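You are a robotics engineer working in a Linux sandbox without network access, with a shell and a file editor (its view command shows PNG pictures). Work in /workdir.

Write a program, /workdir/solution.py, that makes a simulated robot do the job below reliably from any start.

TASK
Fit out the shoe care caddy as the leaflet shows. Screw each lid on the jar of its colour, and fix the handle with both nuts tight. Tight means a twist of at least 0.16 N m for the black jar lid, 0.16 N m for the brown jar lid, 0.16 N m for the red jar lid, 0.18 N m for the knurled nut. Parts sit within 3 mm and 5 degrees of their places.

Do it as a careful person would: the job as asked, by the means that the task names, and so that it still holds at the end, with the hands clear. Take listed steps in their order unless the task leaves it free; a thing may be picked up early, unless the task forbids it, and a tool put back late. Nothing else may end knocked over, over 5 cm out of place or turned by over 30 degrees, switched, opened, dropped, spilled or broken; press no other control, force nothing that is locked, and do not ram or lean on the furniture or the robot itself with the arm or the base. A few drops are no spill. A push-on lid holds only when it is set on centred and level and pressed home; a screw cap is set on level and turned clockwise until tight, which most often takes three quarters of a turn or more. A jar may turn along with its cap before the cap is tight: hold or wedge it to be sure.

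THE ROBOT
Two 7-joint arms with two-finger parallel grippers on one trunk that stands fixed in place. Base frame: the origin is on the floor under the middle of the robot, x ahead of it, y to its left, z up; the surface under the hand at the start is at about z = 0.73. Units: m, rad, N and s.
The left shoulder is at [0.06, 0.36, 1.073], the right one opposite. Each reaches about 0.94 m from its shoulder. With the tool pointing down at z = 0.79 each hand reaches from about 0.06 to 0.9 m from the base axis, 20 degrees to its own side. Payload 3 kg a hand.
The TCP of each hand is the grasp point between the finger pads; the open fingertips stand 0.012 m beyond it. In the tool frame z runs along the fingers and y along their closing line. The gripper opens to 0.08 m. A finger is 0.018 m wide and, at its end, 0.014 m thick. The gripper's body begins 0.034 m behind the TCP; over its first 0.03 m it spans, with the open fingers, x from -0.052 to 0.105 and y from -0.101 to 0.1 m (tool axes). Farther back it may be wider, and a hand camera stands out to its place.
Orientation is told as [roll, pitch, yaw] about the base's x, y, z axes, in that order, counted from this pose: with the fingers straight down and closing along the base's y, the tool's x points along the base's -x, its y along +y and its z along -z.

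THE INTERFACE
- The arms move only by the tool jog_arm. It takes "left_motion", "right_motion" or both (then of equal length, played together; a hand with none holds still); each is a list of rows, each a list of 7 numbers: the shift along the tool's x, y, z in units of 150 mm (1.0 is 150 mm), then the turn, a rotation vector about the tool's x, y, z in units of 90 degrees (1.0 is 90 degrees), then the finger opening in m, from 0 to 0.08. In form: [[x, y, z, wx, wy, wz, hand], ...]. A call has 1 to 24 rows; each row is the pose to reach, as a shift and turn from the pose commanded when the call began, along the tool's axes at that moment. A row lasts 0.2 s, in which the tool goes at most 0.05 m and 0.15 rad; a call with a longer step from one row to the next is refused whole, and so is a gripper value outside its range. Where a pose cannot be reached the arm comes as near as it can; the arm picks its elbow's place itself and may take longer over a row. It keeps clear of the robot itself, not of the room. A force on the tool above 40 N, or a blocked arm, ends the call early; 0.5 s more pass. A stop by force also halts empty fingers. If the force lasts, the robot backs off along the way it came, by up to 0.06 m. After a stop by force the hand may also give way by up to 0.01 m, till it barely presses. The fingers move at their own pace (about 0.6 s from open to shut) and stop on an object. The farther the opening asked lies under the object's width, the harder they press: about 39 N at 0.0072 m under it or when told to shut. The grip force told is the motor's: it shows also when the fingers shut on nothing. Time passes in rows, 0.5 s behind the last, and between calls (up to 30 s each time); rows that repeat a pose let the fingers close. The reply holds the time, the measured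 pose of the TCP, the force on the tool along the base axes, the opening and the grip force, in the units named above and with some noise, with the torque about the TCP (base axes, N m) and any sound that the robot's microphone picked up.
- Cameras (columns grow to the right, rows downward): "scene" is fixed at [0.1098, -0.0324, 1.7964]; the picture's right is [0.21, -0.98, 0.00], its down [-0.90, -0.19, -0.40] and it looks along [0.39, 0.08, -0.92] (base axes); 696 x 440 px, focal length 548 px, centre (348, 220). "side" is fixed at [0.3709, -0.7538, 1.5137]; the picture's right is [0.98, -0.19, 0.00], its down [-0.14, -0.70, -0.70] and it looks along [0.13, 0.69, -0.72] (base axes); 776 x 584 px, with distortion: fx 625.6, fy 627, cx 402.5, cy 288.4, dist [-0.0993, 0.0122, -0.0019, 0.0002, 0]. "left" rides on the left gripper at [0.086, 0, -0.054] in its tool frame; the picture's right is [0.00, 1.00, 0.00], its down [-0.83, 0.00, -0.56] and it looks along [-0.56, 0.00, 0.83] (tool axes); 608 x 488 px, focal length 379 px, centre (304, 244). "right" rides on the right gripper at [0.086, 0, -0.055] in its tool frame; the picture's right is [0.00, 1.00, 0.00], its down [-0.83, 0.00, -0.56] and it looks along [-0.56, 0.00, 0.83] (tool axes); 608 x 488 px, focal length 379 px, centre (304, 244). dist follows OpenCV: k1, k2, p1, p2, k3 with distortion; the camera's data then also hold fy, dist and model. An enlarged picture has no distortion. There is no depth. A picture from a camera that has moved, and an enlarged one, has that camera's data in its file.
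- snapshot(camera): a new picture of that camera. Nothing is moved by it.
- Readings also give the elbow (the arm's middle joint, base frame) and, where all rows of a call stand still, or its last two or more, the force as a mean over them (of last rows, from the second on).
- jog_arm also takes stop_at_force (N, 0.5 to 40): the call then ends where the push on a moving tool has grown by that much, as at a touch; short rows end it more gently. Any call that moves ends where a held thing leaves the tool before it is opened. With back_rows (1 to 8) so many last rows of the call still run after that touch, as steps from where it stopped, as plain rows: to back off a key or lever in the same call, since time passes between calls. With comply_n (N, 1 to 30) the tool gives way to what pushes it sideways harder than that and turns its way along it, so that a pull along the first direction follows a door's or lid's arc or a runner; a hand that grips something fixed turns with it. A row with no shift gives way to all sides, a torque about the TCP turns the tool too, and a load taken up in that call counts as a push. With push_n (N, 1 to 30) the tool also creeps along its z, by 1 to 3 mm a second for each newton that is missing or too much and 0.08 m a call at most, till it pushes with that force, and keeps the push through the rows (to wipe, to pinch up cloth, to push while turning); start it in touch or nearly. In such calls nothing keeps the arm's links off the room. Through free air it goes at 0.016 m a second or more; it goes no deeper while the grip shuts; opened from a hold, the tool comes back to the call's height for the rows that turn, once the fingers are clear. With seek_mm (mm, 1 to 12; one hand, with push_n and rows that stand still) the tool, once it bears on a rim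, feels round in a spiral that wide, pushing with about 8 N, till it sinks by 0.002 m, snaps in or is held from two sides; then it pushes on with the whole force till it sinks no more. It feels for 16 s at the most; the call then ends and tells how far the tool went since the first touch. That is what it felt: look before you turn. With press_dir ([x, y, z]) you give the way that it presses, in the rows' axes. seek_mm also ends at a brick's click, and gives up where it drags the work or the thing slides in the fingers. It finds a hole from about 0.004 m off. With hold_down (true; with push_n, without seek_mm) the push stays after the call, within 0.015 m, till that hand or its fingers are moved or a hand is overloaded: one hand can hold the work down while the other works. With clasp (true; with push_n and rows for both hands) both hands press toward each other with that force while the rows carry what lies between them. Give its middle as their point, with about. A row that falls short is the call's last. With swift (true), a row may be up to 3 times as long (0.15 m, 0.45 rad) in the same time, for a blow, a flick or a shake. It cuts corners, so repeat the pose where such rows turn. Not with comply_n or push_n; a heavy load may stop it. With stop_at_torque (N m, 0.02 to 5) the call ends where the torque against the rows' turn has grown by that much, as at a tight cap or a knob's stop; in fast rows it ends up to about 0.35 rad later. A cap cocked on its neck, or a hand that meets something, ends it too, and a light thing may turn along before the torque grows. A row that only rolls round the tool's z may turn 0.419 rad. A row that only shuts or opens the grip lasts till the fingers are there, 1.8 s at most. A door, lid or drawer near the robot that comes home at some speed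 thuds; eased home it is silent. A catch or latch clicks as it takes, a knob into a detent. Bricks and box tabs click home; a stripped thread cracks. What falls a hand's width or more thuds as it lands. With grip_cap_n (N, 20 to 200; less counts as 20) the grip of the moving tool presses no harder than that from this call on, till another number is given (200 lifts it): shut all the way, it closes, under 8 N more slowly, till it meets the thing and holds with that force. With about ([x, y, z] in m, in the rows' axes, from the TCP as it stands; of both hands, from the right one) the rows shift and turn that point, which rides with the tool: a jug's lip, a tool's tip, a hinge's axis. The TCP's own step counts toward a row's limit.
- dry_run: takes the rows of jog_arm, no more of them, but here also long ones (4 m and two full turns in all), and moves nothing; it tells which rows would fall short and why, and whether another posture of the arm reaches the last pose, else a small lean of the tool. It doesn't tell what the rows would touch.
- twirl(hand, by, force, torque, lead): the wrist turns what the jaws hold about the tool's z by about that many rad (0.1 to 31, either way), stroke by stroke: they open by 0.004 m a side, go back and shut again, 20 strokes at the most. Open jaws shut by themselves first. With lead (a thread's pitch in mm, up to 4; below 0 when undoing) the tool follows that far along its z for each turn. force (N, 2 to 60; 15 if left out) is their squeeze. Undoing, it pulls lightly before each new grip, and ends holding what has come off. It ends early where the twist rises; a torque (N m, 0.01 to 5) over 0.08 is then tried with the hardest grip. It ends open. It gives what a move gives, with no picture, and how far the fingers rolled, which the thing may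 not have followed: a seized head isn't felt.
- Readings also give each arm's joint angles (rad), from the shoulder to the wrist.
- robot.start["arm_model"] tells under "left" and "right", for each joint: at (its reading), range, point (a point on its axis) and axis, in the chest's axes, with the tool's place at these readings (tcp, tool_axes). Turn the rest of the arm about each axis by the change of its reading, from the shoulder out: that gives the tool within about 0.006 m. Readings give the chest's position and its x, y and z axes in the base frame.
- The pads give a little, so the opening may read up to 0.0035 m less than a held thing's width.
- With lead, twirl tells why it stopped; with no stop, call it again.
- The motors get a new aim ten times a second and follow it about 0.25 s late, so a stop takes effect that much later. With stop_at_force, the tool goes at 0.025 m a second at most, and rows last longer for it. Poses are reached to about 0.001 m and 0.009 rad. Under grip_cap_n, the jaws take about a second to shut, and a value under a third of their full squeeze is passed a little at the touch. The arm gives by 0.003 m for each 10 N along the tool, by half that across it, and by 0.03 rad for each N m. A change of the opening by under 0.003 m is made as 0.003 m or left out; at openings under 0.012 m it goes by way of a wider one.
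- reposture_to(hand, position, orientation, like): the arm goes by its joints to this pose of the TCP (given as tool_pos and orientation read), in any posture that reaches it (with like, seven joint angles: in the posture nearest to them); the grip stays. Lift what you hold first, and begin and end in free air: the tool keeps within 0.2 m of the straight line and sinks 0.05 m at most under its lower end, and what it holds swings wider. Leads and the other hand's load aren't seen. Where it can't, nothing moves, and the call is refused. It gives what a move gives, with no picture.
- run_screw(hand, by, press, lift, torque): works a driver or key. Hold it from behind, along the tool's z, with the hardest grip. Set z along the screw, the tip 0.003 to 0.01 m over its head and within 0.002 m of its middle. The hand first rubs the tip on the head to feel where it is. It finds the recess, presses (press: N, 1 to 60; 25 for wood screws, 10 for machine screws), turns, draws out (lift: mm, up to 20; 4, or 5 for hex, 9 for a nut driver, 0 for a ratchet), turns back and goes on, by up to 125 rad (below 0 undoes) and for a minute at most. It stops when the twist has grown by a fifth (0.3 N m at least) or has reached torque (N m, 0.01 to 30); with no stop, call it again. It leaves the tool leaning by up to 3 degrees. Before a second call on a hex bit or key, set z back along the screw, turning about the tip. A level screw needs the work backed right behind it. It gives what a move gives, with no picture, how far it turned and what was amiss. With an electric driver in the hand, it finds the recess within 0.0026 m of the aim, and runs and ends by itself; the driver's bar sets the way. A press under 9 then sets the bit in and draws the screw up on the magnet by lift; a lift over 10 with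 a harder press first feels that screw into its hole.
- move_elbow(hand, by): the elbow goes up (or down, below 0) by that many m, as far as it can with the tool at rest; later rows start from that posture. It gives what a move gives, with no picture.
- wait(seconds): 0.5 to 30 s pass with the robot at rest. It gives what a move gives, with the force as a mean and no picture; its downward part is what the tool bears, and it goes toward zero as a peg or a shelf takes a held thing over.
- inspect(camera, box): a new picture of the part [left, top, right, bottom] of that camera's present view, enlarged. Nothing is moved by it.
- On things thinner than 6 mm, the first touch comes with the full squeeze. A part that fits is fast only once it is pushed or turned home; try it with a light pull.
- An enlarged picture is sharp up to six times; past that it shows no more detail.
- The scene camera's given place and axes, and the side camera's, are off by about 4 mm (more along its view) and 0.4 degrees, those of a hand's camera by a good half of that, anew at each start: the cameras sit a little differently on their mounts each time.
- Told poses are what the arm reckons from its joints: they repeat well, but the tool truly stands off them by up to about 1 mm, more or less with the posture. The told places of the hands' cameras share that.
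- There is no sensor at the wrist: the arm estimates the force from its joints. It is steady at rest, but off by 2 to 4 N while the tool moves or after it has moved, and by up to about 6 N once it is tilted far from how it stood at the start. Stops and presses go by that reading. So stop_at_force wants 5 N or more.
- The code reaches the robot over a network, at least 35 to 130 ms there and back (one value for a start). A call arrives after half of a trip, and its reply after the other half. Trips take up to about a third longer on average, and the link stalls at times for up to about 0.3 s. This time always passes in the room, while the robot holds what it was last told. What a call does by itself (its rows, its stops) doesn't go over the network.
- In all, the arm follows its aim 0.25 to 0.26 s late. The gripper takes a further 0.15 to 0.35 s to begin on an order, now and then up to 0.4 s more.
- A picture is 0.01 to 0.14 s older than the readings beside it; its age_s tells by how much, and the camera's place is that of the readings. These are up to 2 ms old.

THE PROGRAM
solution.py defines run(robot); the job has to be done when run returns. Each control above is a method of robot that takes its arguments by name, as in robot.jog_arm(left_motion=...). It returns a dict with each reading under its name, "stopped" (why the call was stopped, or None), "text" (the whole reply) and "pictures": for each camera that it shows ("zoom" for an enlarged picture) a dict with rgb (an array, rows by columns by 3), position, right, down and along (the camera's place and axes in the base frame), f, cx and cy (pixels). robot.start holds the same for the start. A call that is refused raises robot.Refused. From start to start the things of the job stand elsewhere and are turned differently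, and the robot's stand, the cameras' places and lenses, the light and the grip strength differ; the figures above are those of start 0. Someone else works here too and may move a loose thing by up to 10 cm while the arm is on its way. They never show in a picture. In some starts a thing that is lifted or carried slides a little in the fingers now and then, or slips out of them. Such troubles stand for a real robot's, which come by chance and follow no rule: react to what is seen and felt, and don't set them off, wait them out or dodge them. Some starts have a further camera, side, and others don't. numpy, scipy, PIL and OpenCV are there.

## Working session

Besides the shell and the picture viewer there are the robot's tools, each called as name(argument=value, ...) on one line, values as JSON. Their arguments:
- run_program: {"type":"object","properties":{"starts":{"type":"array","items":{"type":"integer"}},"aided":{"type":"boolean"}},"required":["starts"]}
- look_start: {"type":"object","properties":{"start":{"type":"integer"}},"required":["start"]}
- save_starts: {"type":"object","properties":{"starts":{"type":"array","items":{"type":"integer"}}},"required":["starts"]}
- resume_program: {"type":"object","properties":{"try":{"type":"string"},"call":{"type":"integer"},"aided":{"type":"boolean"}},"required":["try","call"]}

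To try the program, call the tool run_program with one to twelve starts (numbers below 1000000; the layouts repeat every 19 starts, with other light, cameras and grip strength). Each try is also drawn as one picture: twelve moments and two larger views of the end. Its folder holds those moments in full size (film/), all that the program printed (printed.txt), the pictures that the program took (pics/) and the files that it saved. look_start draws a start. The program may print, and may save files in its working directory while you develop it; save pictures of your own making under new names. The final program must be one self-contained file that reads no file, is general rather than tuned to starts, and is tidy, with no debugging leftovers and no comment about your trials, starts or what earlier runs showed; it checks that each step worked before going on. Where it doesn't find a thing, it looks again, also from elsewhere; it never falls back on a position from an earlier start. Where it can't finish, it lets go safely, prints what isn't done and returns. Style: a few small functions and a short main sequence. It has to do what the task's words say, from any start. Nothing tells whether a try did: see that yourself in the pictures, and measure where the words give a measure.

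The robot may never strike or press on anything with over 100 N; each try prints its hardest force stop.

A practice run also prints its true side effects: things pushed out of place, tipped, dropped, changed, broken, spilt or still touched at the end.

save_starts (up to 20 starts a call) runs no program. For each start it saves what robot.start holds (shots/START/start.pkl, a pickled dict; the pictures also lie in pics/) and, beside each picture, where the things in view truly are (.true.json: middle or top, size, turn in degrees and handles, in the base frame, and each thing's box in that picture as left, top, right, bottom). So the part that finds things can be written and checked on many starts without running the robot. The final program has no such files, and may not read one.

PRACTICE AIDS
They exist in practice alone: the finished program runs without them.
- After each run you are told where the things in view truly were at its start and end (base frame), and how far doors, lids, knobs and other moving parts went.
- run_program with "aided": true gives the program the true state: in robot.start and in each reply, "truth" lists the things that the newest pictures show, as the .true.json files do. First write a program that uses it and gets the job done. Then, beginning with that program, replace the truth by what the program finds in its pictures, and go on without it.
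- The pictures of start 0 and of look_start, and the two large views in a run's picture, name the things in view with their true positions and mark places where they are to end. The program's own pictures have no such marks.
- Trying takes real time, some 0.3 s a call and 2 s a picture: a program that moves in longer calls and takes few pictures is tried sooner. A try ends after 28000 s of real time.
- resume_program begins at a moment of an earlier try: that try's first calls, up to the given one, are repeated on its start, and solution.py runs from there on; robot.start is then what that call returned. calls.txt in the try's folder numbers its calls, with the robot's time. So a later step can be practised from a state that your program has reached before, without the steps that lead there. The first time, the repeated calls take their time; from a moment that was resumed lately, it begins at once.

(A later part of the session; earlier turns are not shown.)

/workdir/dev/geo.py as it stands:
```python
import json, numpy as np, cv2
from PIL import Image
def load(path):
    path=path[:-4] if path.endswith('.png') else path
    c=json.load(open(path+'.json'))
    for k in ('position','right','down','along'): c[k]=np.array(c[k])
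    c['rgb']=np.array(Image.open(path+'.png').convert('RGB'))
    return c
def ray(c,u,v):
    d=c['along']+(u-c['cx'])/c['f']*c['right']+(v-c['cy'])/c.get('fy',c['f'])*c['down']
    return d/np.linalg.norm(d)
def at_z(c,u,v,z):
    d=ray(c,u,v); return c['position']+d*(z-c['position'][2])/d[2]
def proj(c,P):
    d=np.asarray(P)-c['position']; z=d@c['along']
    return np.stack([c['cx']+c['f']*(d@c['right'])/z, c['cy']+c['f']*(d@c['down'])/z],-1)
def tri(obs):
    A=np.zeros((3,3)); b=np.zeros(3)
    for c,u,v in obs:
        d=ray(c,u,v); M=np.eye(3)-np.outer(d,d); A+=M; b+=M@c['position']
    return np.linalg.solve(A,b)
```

View /workdir/pics/a.png

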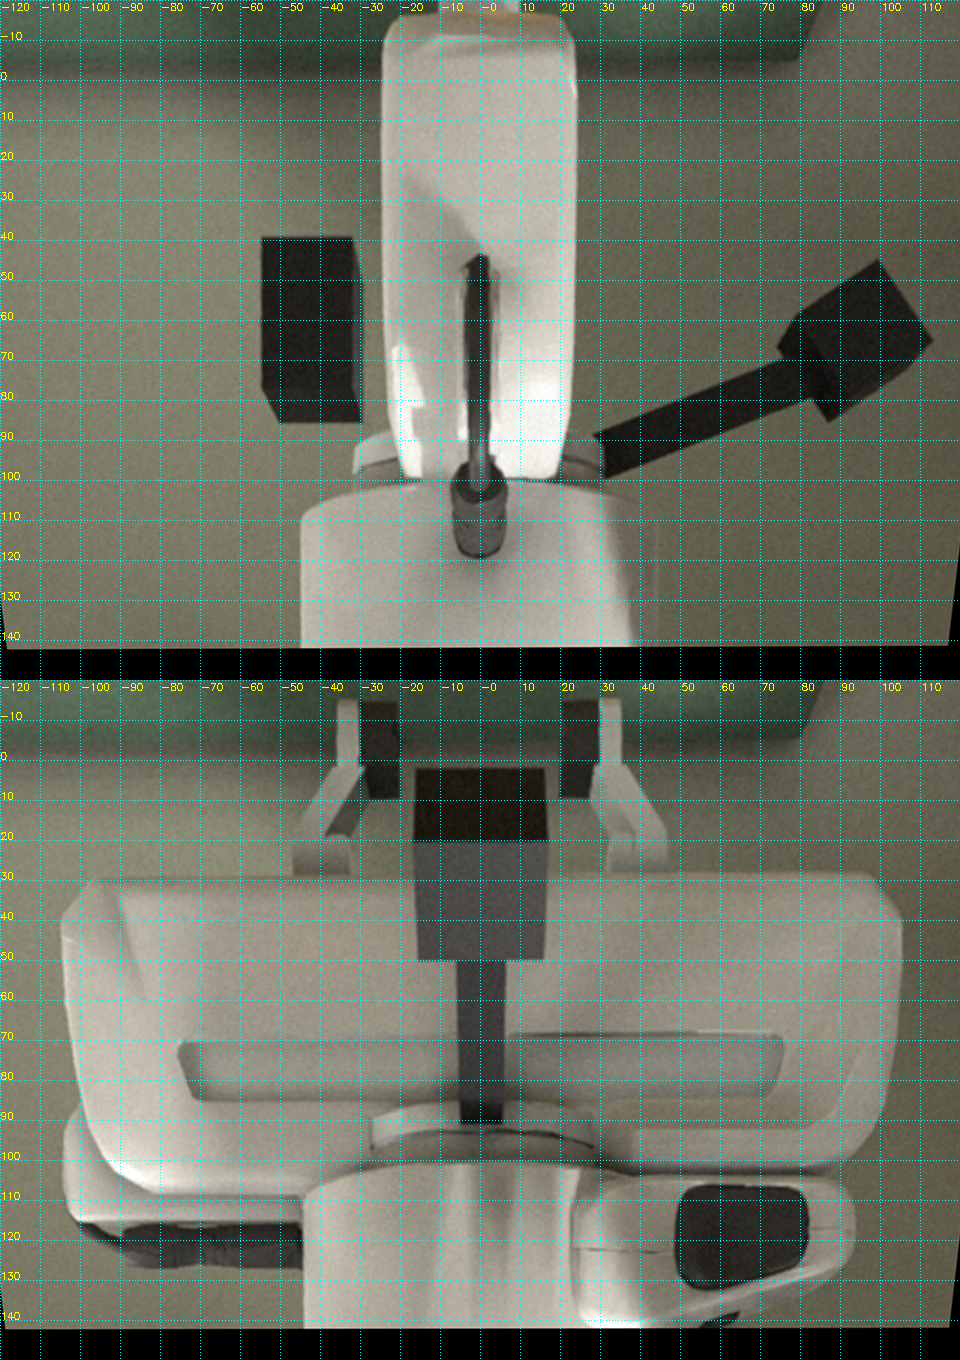

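```bash
mkdir -p /workdir/src; cd /workdir; cat > src/a_arm.py <<'EOF'
import cv2
import numpy as np
from scipy.optimize import least_squares
from scipy.spatial.transform import Rotation

UP = np.array([0.0, 0.0, 1.0])
DOWN = np.diag([-1.0, 1.0, -1.0])


class Trouble(Exception):
    """A step did not work out."""


def turn(vector):
    return cv2.Rodrigues(np.asarray(vector, float))[0]


def turn_of(matrix):
    return Rotation.from_matrix(matrix).as_rotvec()


def unit(v):
    return v / np.maximum(np.linalg.norm(v, axis=-1, keepdims=True), 1e-12)


def pose(position, rotation=np.eye(3)):
    T = np.eye(4)
    T[:3, :3], T[:3, 3] = rotation, position
    return T


def place(T, points):
    return np.asarray(points, float) @ T[:3, :3].T + T[:3, 3]


def inv(T):
    return pose(-T[:3, :3].T @ T[:3, 3], T[:3, :3].T)


def moved(T, shift):
    return pose(T[:3, 3] + shift, T[:3, :3])


def downward(yaw, pitch=0.0):
    """Tool axes with the fingers down; pitch turns the camera's view towards the vertical."""
    return turn(UP * yaw) @ turn([0, pitch, 0]) @ DOWN


class Arm:
    def __init__(self, robot, side):
        self.robot, self.side = robot, side
        model = robot.start["arm_model"][side]
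        chest = pose(robot.start["chest position"], np.array(robot.start["chest axes"]).T)
        self.q0, self.range = np.array(model["at"]), np.array(model["range"])
        self.points = place(chest, model["point"])
        self.axes = unit(np.array(model["axis"]) @ chest[:3, :3].T)
        self.tool0 = chest @ pose(model["tcp"], np.array(model["tool_axes"]).T)
        self.sign = np.sign(self.axes[0, 2])
        self.jaws = 0.08
        self.read(robot.start)

    def read(self, reply):
        self.reply = reply
        angles = Rotation.from_euler("xyz", reply[self.side + "_orientation"])
        self.T = pose(reply[self.side + "_tool_pos"], angles.as_matrix() @ DOWN)
        self.q = np.array(reply[self.side + "_joint angles"])
        self.opening = reply[self.side + "_opening"]
        self.force = np.array(reply[self.side + "_force"])
        self.torque = np.array(reply[self.side + "_wrist_torque"])
        return reply

    def chain(self, q):
        T, points, axes = np.eye(4), [], []
        for point, axis, angle in zip(self.points, self.axes, q - self.q0):
            points.append(place(T, point))
            axes.append(T[:3, :3] @ axis)
            R = turn(axis * angle)
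            T = T @ pose(point - R @ point, R)
        return T @ self.tool0, np.array(points), np.array(axes)

    def posture(self, goal):
        """Joint angles for a tool pose and how awkward they are (inf: out of reach).

        The elbow stays up; where the arm has to fold too far, it swings to the robot's right."""
        offset = goal[:3, 3] - self.points[0]
        bearing = np.arctan2(offset[1], offset[0])
        yaw = np.arctan2(-goal[0, 1], goal[1, 1])
        low, high = self.range[:, 0] + 0.12, self.range[:, 1] - 0.12
        low[3] = 0.6
        roll = (self.sign * (bearing - yaw) - low[6] + 0.28) % (2 * np.pi) + low[6] - 0.28
        near = np.clip((0.36 - np.hypot(*offset[:2])) / 0.1, 0, 1)
        rest = np.array([self.sign * bearing, 0.0, 0.0, 2.2, 0.0, 1.0, roll])
        rest += near * np.array([0.6 * self.sign, -0.9, -0.8 * self.sign, 0.5, -0.6 * self.sign, 0, 0])
        weight = np.array([0.3, 0.02, 1.0, 0.02, 0.5, 0.02, 0.02])

        def misses(q):
            T = self.chain(q)[0]
            return np.r_[300 * (T[:3, 3] - goal[:3, 3]), 100 * turn_of(T[:3, :3] @ goal[:3, :3].T), weight * (q - rest)]

        def slopes(q):
            T, points, axes = self.chain(q)
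            return np.vstack([300 * np.cross(axes, T[:3, 3] - points).T, 100 * axes.T, np.diag(weight)])

        fit = least_squares(misses, np.clip(rest, low + 0.01, high - 0.01), slopes, bounds=(low, high), max_nfev=60)
        if np.linalg.norm(fit.fun[:6]) > 0.3:
            return fit.x, np.inf
        room = np.minimum(fit.x - low, high - fit.x)
        return fit.x, np.linalg.norm(fit.fun[6:]) + np.sum(np.clip(0.25 - room, 0, None)) + near

    def jog(self, goals, jaws=None, step=0.04, angle=0.14, rest=0, **options):
        """Straight moves through the given tool poses; returns why the arm stopped, if it did."""
        self.jaws = self.jaws if jaws is None else jaws
        path = [self.T]
        for goal in np.reshape(goals, (-1, 4, 4)):
            start = path[-1]
            shift, swing = goal[:3, 3] - start[:3, 3], turn_of(goal[:3, :3] @ start[:3, :3].T)
            count = int(np.ceil(max(np.linalg.norm(shift) / step, np.linalg.norm(swing) / angle, 1)))
            path += [pose(start[:3, 3] + shift * s, turn(swing * s) @ start[:3, :3]) for s in np.arange(1, count + 1) / count]
        path += [path[-1]] * rest
        for first in range(0, len(path) - 1, 24):
            rows = [inv(path[first]) @ T for T in path[first + 1:first + 25]]
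            rows = [[*(T[:3, 3] / 0.15).tolist(), *(turn_of(T[:3, :3]) / (np.pi / 2)).tolist(), float(self.jaws)] for T in rows]
            self.read(self.robot.jog_arm(**{self.side + "_motion": rows}, **options))
            if self.reply["stopped"]:
                break
        return self.reply["stopped"]

    def wait(self, seconds=0.5):
        self.read(self.robot.wait(seconds=seconds))

    def swing(self, goal):
        """Go to a pose in free air by the joints, ending in the planned posture."""
        q, cost = self.posture(goal)
        if not np.isfinite(cost):
            raise Trouble(f"the {self.side} hand cannot reach {goal[:3, 3].round(3)}")
        angles = Rotation.from_matrix(goal[:3, :3] @ DOWN).as_euler("xyz")
        self.read(self.robot.reposture_to(hand=self.side, position=goal[:3, 3].tolist(), orientation=angles.tolist(), like=q.tolist()))
EOF
cd dev; cat > t_ik.py <<'EOF'
import pickle,time,types
exec(open('../src/a_arm.py').read())
np.set_printoptions(precision=2,suppress=True,linewidth=150)
robot=types.SimpleNamespace(start=pickle.load(open('../shots/0/start.pkl','rb')))
for side,s in (('left',1),('right',-1)):
    A=Arm(robot,side)
    for x,y,z,yaw in [(.57,0,.8,0),(.57,0,.8,-1.57),(.57,0,.8,1.57),(.57,0,.8,3.14),(.288,.39,.83,0),(.288,.39,.95,0),(.288,.39,.83,-1.57),(.288,.39,.83,1.57),(.33,.39,.83,0),(.38,.39,.83,0),(.24,.45,.75,0),(.24,.3,.75,0),(.24,.2,.75,0),(.8,.2,.75,0),(.8,.43,1.0,0),(.24,-.3,.75,0)]:
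        t=time.time(); q,c=A.posture(pose([x,s*y,z],downward(yaw))); print(side,x,s*y,z,yaw,q,round(c,2),A.chain(q)[1][3],round(time.time()-t,3))
for s in range(6):
    st=pickle.load(open(f'../shots/{s}/start.pkl','rb'))
    for side in('left','right'):
        c=st['pictures'][side]; m=st['arm_model'][side]; T=pose(np.array(m['tcp'])+st['chest position'],np.array(m['tool_axes']).T)
        C=inv(T)@pose(c['position'],np.stack([c['right'],c['down'],c['along']],1)); print(s,side,C[:3,3]*1000,C[:3,2]*1000,C[:3,0]*1000)
EOF
python3 t_ik.py
```

```text
left 0.57 0 0.8 0 [0.61 0.63 0.   1.92 0.   0.59 0.61] 0.02 [0.27 0.21 1.28] 0.008
left 0.57 0 0.8 -1.57 [ 0.62  0.63  0.    1.92  0.    0.59 -0.96] 0.02 [0.27 0.21 1.28] 0.005
left 0.57 0 0.8 1.57 [ 0.94  0.67 -0.33  1.91  0.35  0.62  1.96] 0.64 [0.23 0.17 1.27] 0.005
left 0.57 0 0.8 3.14 [ 0.62  0.63  0.    1.92  0.    0.59 -2.53] 0.02 [0.27 0.21 1.28] 0.005
left 0.288 0.39 0.83 0 [-1.3  -1.26  1.71  2.92  1.57  1.28 -1.05] inf [0.06 0.04 1.16] 0.012
left 0.288 0.39 0.95 0 [-1.24 -1.61  1.16  2.92  1.13  1.74 -1.04] inf [0.03 0.04 1.09] 0.007
left 0.288 0.39 0.83 -1.57 [-1.3  -1.26  1.71  2.92  1.57  1.28 -2.62] inf [0.06 0.04 1.16] 0.01
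left 0.288 0.39 0.83 1.57 [-1.3  -1.26  1.71  2.92  1.57  1.29  0.52] inf [0.06 0.04 1.16] 0.009
left 0.33 0.39 0.83 0 [-1.28 -1.21  1.68  2.92  1.57  1.21 -1.03] inf [0.05 0.05 1.18] 0.012
left 0.38 0.39 0.83 0 [-0.57 -0.02  0.48  2.92  0.04  0.26 -0.12] inf [0.14 0.36 1.39] 0.008
left 0.24 0.45 0.75 0 [-2.63 -0.37  2.63  2.92  2.1   0.21 -2.07] 3.56 [0.24 0.31 1.34] 0.008
left 0.24 0.3 0.75 0 [-1.97 -0.35  2.74  2.92  2.21  0.17 -1.43] 3.65 [0.16 0.21 1.34] 0.009
left 0.24 0.2 0.75 0 [-0.78 -0.75  2.11  2.92  1.87  0.65 -0.46] 2.73 [-0.07  0.14  1.28] 0.009
left 0.8 0.2 0.75 0 [0.21 1.12 0.   1.14 0.   0.88 0.21] 0.03 [0.37 0.29 1.14] 0.006
left 0.8 0.43 1.0 0 [-0.09  0.7   0.    1.22  0.    1.22 -0.09] 0.02 [0.33 0.39 1.26] 0.005
left 0.24 -0.3 0.75 0 [1.3  0.88 0.   1.6  0.   0.66 1.3 ] 0.02 [0.14 0.07 1.21] 0.005
right 0.57 0 0.8 0 [ 0.61  0.63 -0.    1.92 -0.    0.59  0.61] 0.02 [ 0.27 -0.21  1.28] 0.005
right 0.57 0 0.8 -1.57 [ 0.94  0.67 -0.33  1.91  0.35  0.62  1.96] 0.64 [ 0.23 -0.17  1.27] 0.005
right 0.57 0 0.8 1.57 [ 0.61  0.63 -0.    1.92 -0.    0.59 -0.96] 0.02 [ 0.27 -0.21  1.28] 0.005
right 0.57 0 0.8 3.14 [ 0.61  0.63 -0.    1.92 -0.    0.59 -2.53] 0.02 [ 0.27 -0.21  1.28] 0.004
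right 0.288 -0.39 0.83 0 [ 1.04 -1.26 -1.71  2.92 -1.57  1.28  0.79] inf [-0.02 -0.66  1.16] 0.012
right 0.288 -0.39 0.95 0 [ 0.98 -1.61 -1.16  2.92 -1.13  1.74  0.78] inf [-0.05 -0.67  1.09] 0.006
right 0.288 -0.39 0.83 -1.57 [ 1.12 -0.42 -1.62  2.92 -0.95  0.53  1.96] inf [ 0.08 -0.51  1.36] 0.007
right 0.288 -0.39 0.83 1.57 [ 1.04 -1.26 -1.71  2.92 -1.57  1.28 -0.78] inf [-0.02 -0.66  1.16] 0.012
right 0.33 -0.39 0.83 0 [ 1.06 -1.21 -1.68  2.92 -1.57  1.21  0.81] inf [-0.01 -0.66  1.18] 0.011
right 0.38 -0.39 0.83 0 [ 0.36 -0.02 -0.46  2.92 -0.03  0.26 -0.07] inf [ 0.14 -0.37  1.39] 0.01
right 0.24 -0.45 0.75 0 [ 1.69 -0.38 -2.63  2.92 -2.1   0.21  1.14] 3.42 [ 0.12 -0.54  1.34] 0.007
right 0.24 -0.3 0.75 0 [ 2.51 -0.38 -2.67  2.92 -2.14  0.2   1.96] inf [ 0.23 -0.44  1.34] 0.009
right 0.24 -0.2 0.75 0 [ 2.23 -0.74 -2.11  2.92 -1.87  0.65  1.91] 2.94 [ 0.27 -0.51  1.28] 0.009
right 0.8 -0.2 0.75 0 [0.21 1.12 0.   1.14 0.   0.88 0.21] 0.03 [ 0.37 -0.29  1.14] 0.006
right 0.8 -0.43 1.0 0 [-0.09  0.7   0.    1.22  0.    1.22 -0.09] 0.02 [ 0.33 -0.38  1.26] 0.005
right 0.24 0.3 0.75 0 [1.3  0.88 0.   1.6  0.   0.66 1.3 ] 0.02 [ 0.14 -0.07  1.21] 0.005
0 left [ 84.71   0.09 -54.89] [-562.88   -0.02  826.54] [   0.9 1000.     0.5]
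0 right [ 85.1   -0.32 -54.4 ] [-562.9     0.22  826.6 ] [   0.9 1000.     0.4]
1 left [ 86.31   0.01 -54.99] [-561.88   -0.24  827.24] [   0.8 1000.     0.8]
1 right [ 85.79   0.25 -54.42] [-561.73    0.16  827.21] [   0.8 1000.     0.3]
2 left [ 86.9  -0.8 -55.5] [-561.5     1.25  827.5 ] [   0.6 1000.    -1. ]
2 right [ 86.41  -0.38 -54.75] [-561.49    1.47  827.56] [   0.8 1000.    -1.3]
3 left [ 86.74   0.43 -55.04] [-562.18    0.5   827.01] [   0.3 1000.    -0.4]
3 right [ 85.89   0.49 -54.46] [-562.12    0.8   827.  ] [   0.6 1000.    -0.5]
4 left [ 85.08  -0.3  -55.13] [-562.87   -0.5   826.53] [   0.1 1000.     0.7]
4 right [ 85.29  -0.13 -54.65] [-562.9    -0.61  826.55] [  -0.01 1000.01    0.8 ]
5 left [ 85.98  -0.56 -55.43] [-563.77   -0.15  825.93] [   0.3 1000.     0.3]
5 right [ 86.19   0.09 -54.82] [-563.63   -0.1   826.01] [   0.4 1000.     0.4]
```

```bash
cd /workdir/dev; python3 -c "
from geo import *
rows=[]
for side in ('left','right'):
  for half in (0,1):
    row=[]
    for s in range(half*4,half*4+4):
        im=load(f'../shots/{s}/pics/000_{side}')['rgb']; im=(255*(im/255.)**0.5).astype(np.uint8)
        a=np.hstack([im[340:460,70:165],im[340:460,440:535]]); a=cv2.resize(a,None,fx=2,fy=2,interpolation=cv2.INTER_NEAREST); a[30,::2]=(0,255,255); a[::2,170]=(0,255,255); a[::2,210]=(0,255,255)
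        row.append(a)
    rows.append(np.hstack(row))
Image.fromarray(np.vstack(rows)).save('../pics/a.png')"
```

```text
(no output)
```

View /workdir/pics/a.png

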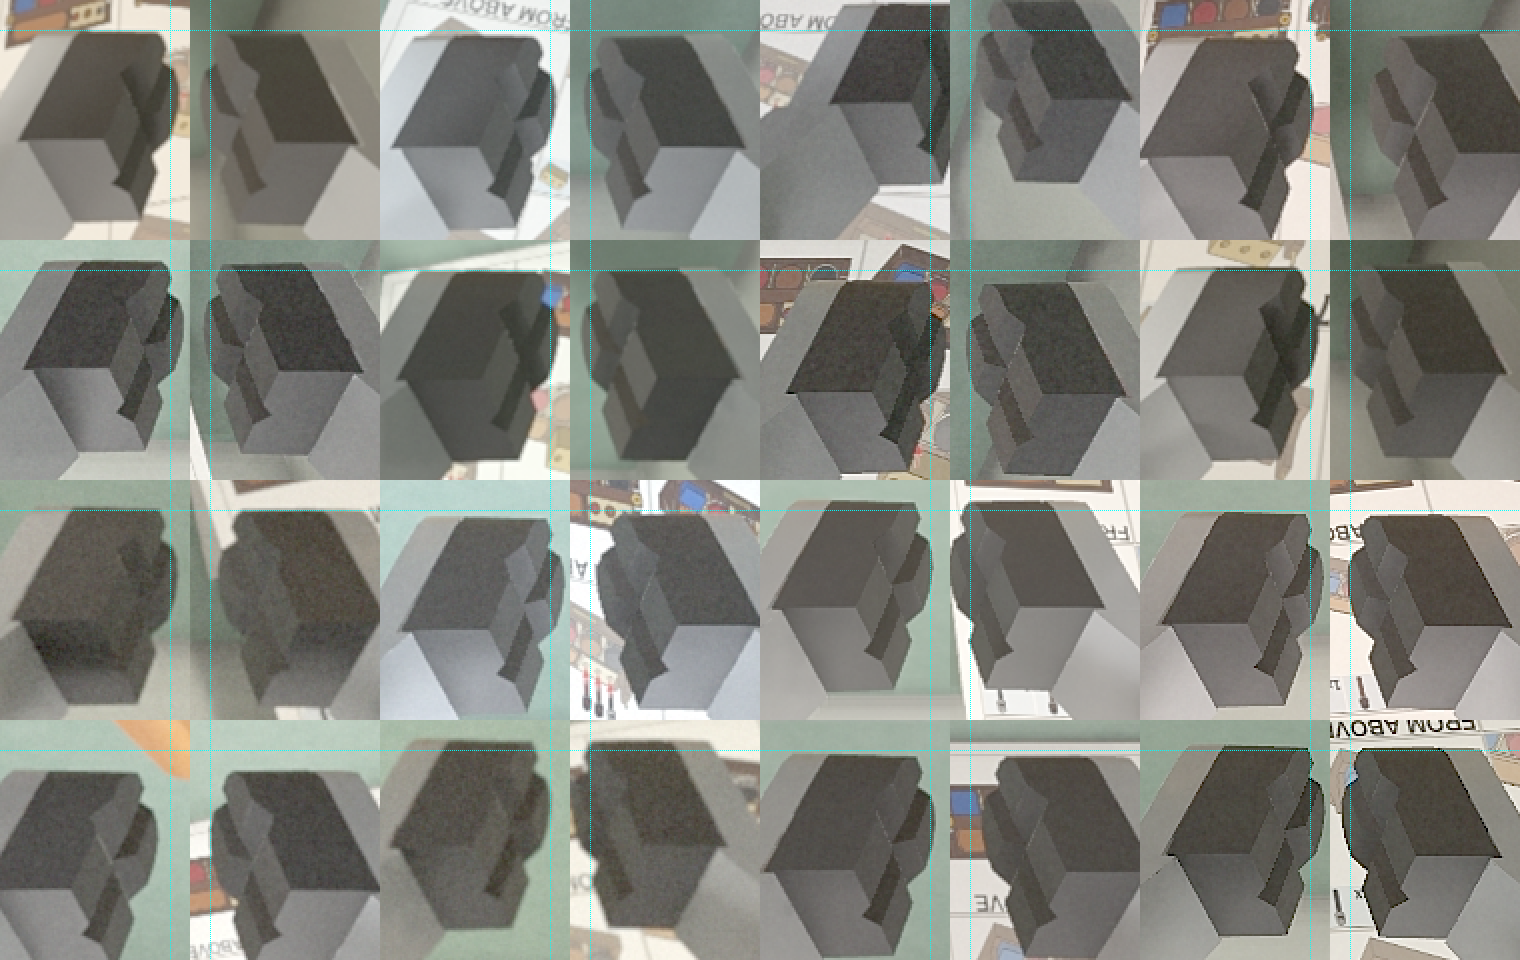

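```bash
cd /workdir; sed -i 's/        low\[3\] = 0.6/        low[3], high[3] = 0.6, self.range[3, 1] - 0.03/; s/near = np.clip((0.36 - np.hypot(\*offset\[:2\])) \/ 0.1, 0, 1)/near = np.clip((0.32 - np.hypot(*offset[:2])) \/ 0.1, 0, 1)/' src/a_arm.py; cd dev; python3 t_ik.py | head -32; cd ..; cat > dev/tail_cal.py <<'EOF'
def proj(c, P):
    d = np.array(P)-c['position']; z = d@c['along']
    return np.array([c['cx']+c['f']*(d@c['right'])/z, c['cy']+c['f']*(d@c['down'])/z])
def zoom(robot, cam, c, P, half):
    u,v = proj(c,P); z=(np.array(P)-c['position'])@c['along']; h=half*c['f']/z
    H,W=c['rgb'].shape[:2]; hv=h*H/W
    return robot.inspect(camera=cam, box=[max(0,u-h),max(0,v-hv),min(W,u+h),min(H,v+hv)])
CAM=np.array([0.086,0,-0.054]); ALONG=np.array([-0.5628,0,0.8266])
def run(robot):
    import pickle
    log=[]
    L, R = Arm(robot,'left'), Arm(robot,'right')
    ld = [t for t in robot.start['truth'] if t['name']=='long divider'][0]['centre']
    x,y = ld[0]+0.128,ld[1]
    def snap(A,tag,box=None):
        r=robot.inspect(camera=A.side,box=box) if box else robot.snapshot(camera=A.side)
        c=r['pictures']['zoom' if box else A.side]
        log.append((A.side,tag,{k:v for k,v in c.items()},A.T.copy(),A.q.copy(),A.opening)); return c
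    def sw(A,T):
        t=A.reply['clock']; A.swing(T); print(A.side,'swing',round(A.reply['clock']-t,1),(A.T[:3,3]-T[:3,3]).round(4),(A.q-A.posture(T)[0]).round(2),A.reply['stopped']); A.wait(0.8); print('   ',(A.T[:3,3]-T[:3,3]).round(4), turn_of(A.T[:3,:3]@T[:3,:3].T).round(4))
    sw(L,pose([0.45,0.33,1.1],downward(0)))
    for A,s in ((R,1),(L,-1)):
        for dx,dy,z,yaw,pitch in ((-.05,0,1.0,0,0),(-.05,0,1.0,.7*s,0),(-.05,0,1.0,1.4*s,0),(-.05,0,1.0,-.7*s,0),(-.06,0,1.1,0,0),(-.03,0,.93,0,0),(-.03,-.1*s,.96,0,0),(-.03,.08*s,.96,0,0),(0.0,0,1.02,0,.5),(0,0,.93,1.57*s,0),(0,-.1*s,1.0,1.57*s,0),(0.03,0,1.0,3.14,0)):
            sw(A,pose([x+dx,y+dy,z],downward(yaw,pitch))); snap(A,'caddy')
        print(A.reply['text'])
        sw(A,pose([x-0.02,y-s*0.25,1.0],downward(0,0.597)))
        for op in (0.08,0.04,0.014):
            A.jog(A.T,jaws=op,rest=6); snap(A,'fingers')
            if op<0.05: snap(A,'fingers',[184,295,424,488])
            else: snap(A,'fingers',[30,320,210,465]); snap(A,'fingers',[398,320,578,465])
        A.jog(A.T,jaws=0.08)
        sw(A,pose([0.45,-s*0.36,1.1],downward(0)))
    pickle.dump((log,robot.start['truth']),open('cal.pkl','wb'))
EOF
cat src/a_arm.py dev/tail_cal.py > solution.py
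```

```text
left 0.57 0 0.8 0 [0.61 0.63 0.   1.92 0.   0.59 0.61] 0.02 [0.27 0.21 1.28] 0.006
left 0.57 0 0.8 -1.57 [ 0.62  0.63  0.    1.92  0.    0.59 -0.96] 0.02 [0.27 0.21 1.28] 0.005
left 0.57 0 0.8 1.57 [ 0.94  0.67 -0.33  1.91  0.35  0.62  1.96] 0.64 [0.23 0.17 1.27] 0.006
left 0.57 0 0.8 3.14 [ 0.62  0.63  0.    1.92  0.    0.59 -2.53] 0.02 [0.27 0.21 1.28] 0.004
left 0.288 0.39 0.83 0 [-1.2  -1.11  1.67  3.01  1.57  1.13 -1.04] inf [0.03 0.06 1.21] 0.011
left 0.288 0.39 0.95 0 [-1.12 -1.61  1.15  3.01  1.13  1.68 -1.  ] inf [-0.01  0.04  1.1 ] 0.006
left 0.288 0.39 0.83 -1.57 [-1.2  -1.11  1.67  3.01  1.57  1.13 -2.61] inf [0.03 0.06 1.21] 0.01
left 0.288 0.39 0.83 1.57 [-1.2  -1.11  1.67  3.01  1.57  1.13  0.53] inf [0.03 0.06 1.21] 0.011
left 0.33 0.39 0.83 0 [-1.18 -0.48  1.46  3.01  1.22  0.51 -0.9 ] 1.92 [0.08 0.2  1.36] 0.007
left 0.38 0.39 0.83 0 [-0.09 -0.05 -0.    2.96  0.    0.23 -0.09] 0.23 [0.13 0.37 1.39] 0.006
left 0.24 0.45 0.75 0 [-1.87 -0.71  2.14  3.01  1.99  0.65 -1.68] 2.78 [0.2  0.15 1.28] 0.01
left 0.24 0.3 0.75 0 [-1.23 -0.57  2.23  3.01  2.04  0.49 -1.01] 2.88 [0.05 0.14 1.31] 0.008
left 0.24 0.2 0.75 0 [-0.54 -1.06  2.04  2.95  1.93  0.98 -0.33] 2.59 [-0.16  0.15  1.19] 0.017
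left 0.8 0.2 0.75 0 [0.21 1.12 0.   1.14 0.   0.88 0.21] 0.03 [0.37 0.29 1.14] 0.006
left 0.8 0.43 1.0 0 [-0.09  0.7   0.    1.22  0.    1.22 -0.09] 0.02 [0.33 0.39 1.26] 0.005
left 0.24 -0.3 0.75 0 [1.3  0.88 0.   1.6  0.   0.66 1.3 ] 0.02 [0.14 0.07 1.21] 0.005
right 0.57 0 0.8 0 [ 0.61  0.63 -0.    1.92 -0.    0.59  0.61] 0.02 [ 0.27 -0.21  1.28] 0.005
right 0.57 0 0.8 -1.57 [ 0.94  0.67 -0.33  1.91  0.35  0.62  1.96] 0.64 [ 0.23 -0.17  1.27] 0.005
right 0.57 0 0.8 1.57 [ 0.61  0.63 -0.    1.92 -0.    0.59 -0.96] 0.02 [ 0.27 -0.21  1.28] 0.004
right 0.57 0 0.8 3.14 [ 0.61  0.63 -0.    1.92 -0.    0.59 -2.53] 0.02 [ 0.27 -0.21  1.28] 0.003
right 0.288 -0.39 0.83 0 [ 0.94 -1.11 -1.67  3.01 -1.57  1.13  0.77] inf [-0.04 -0.64  1.21] 0.01
right 0.288 -0.39 0.95 0 [ 0.86 -1.61 -1.15  3.01 -1.14  1.68  0.73] inf [-0.09 -0.65  1.1 ] 0.005
right 0.288 -0.39 0.83 -1.57 [ 0.93 -0.33 -1.42  3.01 -0.91  0.42  1.96] inf [ 0.07 -0.48  1.38] 0.005
right 0.288 -0.39 0.83 1.57 [ 0.94 -1.11 -1.67  3.01 -1.57  1.13 -0.8 ] inf [-0.04 -0.64  1.21] 0.008
right 0.33 -0.39 0.83 0 [ 0.96 -0.48 -1.46  3.01 -1.21  0.51  0.68] 1.92 [ 0.05 -0.52  1.36] 0.006
right 0.38 -0.39 0.83 0 [-0.09 -0.05 -0.    2.96 -0.    0.23 -0.09] 0.23 [ 0.13 -0.37  1.39] 0.005
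right 0.24 -0.45 0.75 0 [ 0.94 -0.72 -2.14  3.01 -1.99  0.65  0.75] 2.78 [-0.03 -0.59  1.28] 0.009
right 0.24 -0.3 0.75 0 [ 1.88 -0.57 -2.23  3.01 -2.04  0.5   1.65] 2.88 [ 0.19 -0.54  1.31] 0.006
right 0.24 -0.2 0.75 0 [ 1.99 -1.06 -2.04  2.95 -1.93  0.98  1.78] 2.66 [ 0.25 -0.6   1.19] 0.017
right 0.8 -0.2 0.75 0 [0.21 1.12 0.   1.14 0.   0.88 0.21] 0.03 [ 0.37 -0.29  1.14] 0.005
right 0.8 -0.43 1.0 0 [-0.09  0.7   0.    1.22  0.    1.22 -0.09] 0.02 [ 0.33 -0.38  1.26] 0.004
right 0.24 0.3 0.75 0 [1.3  0.88 0.   1.6  0.   0.66 1.3 ] 0.02 [ 0.14 -0.07  1.21] 0.004
```

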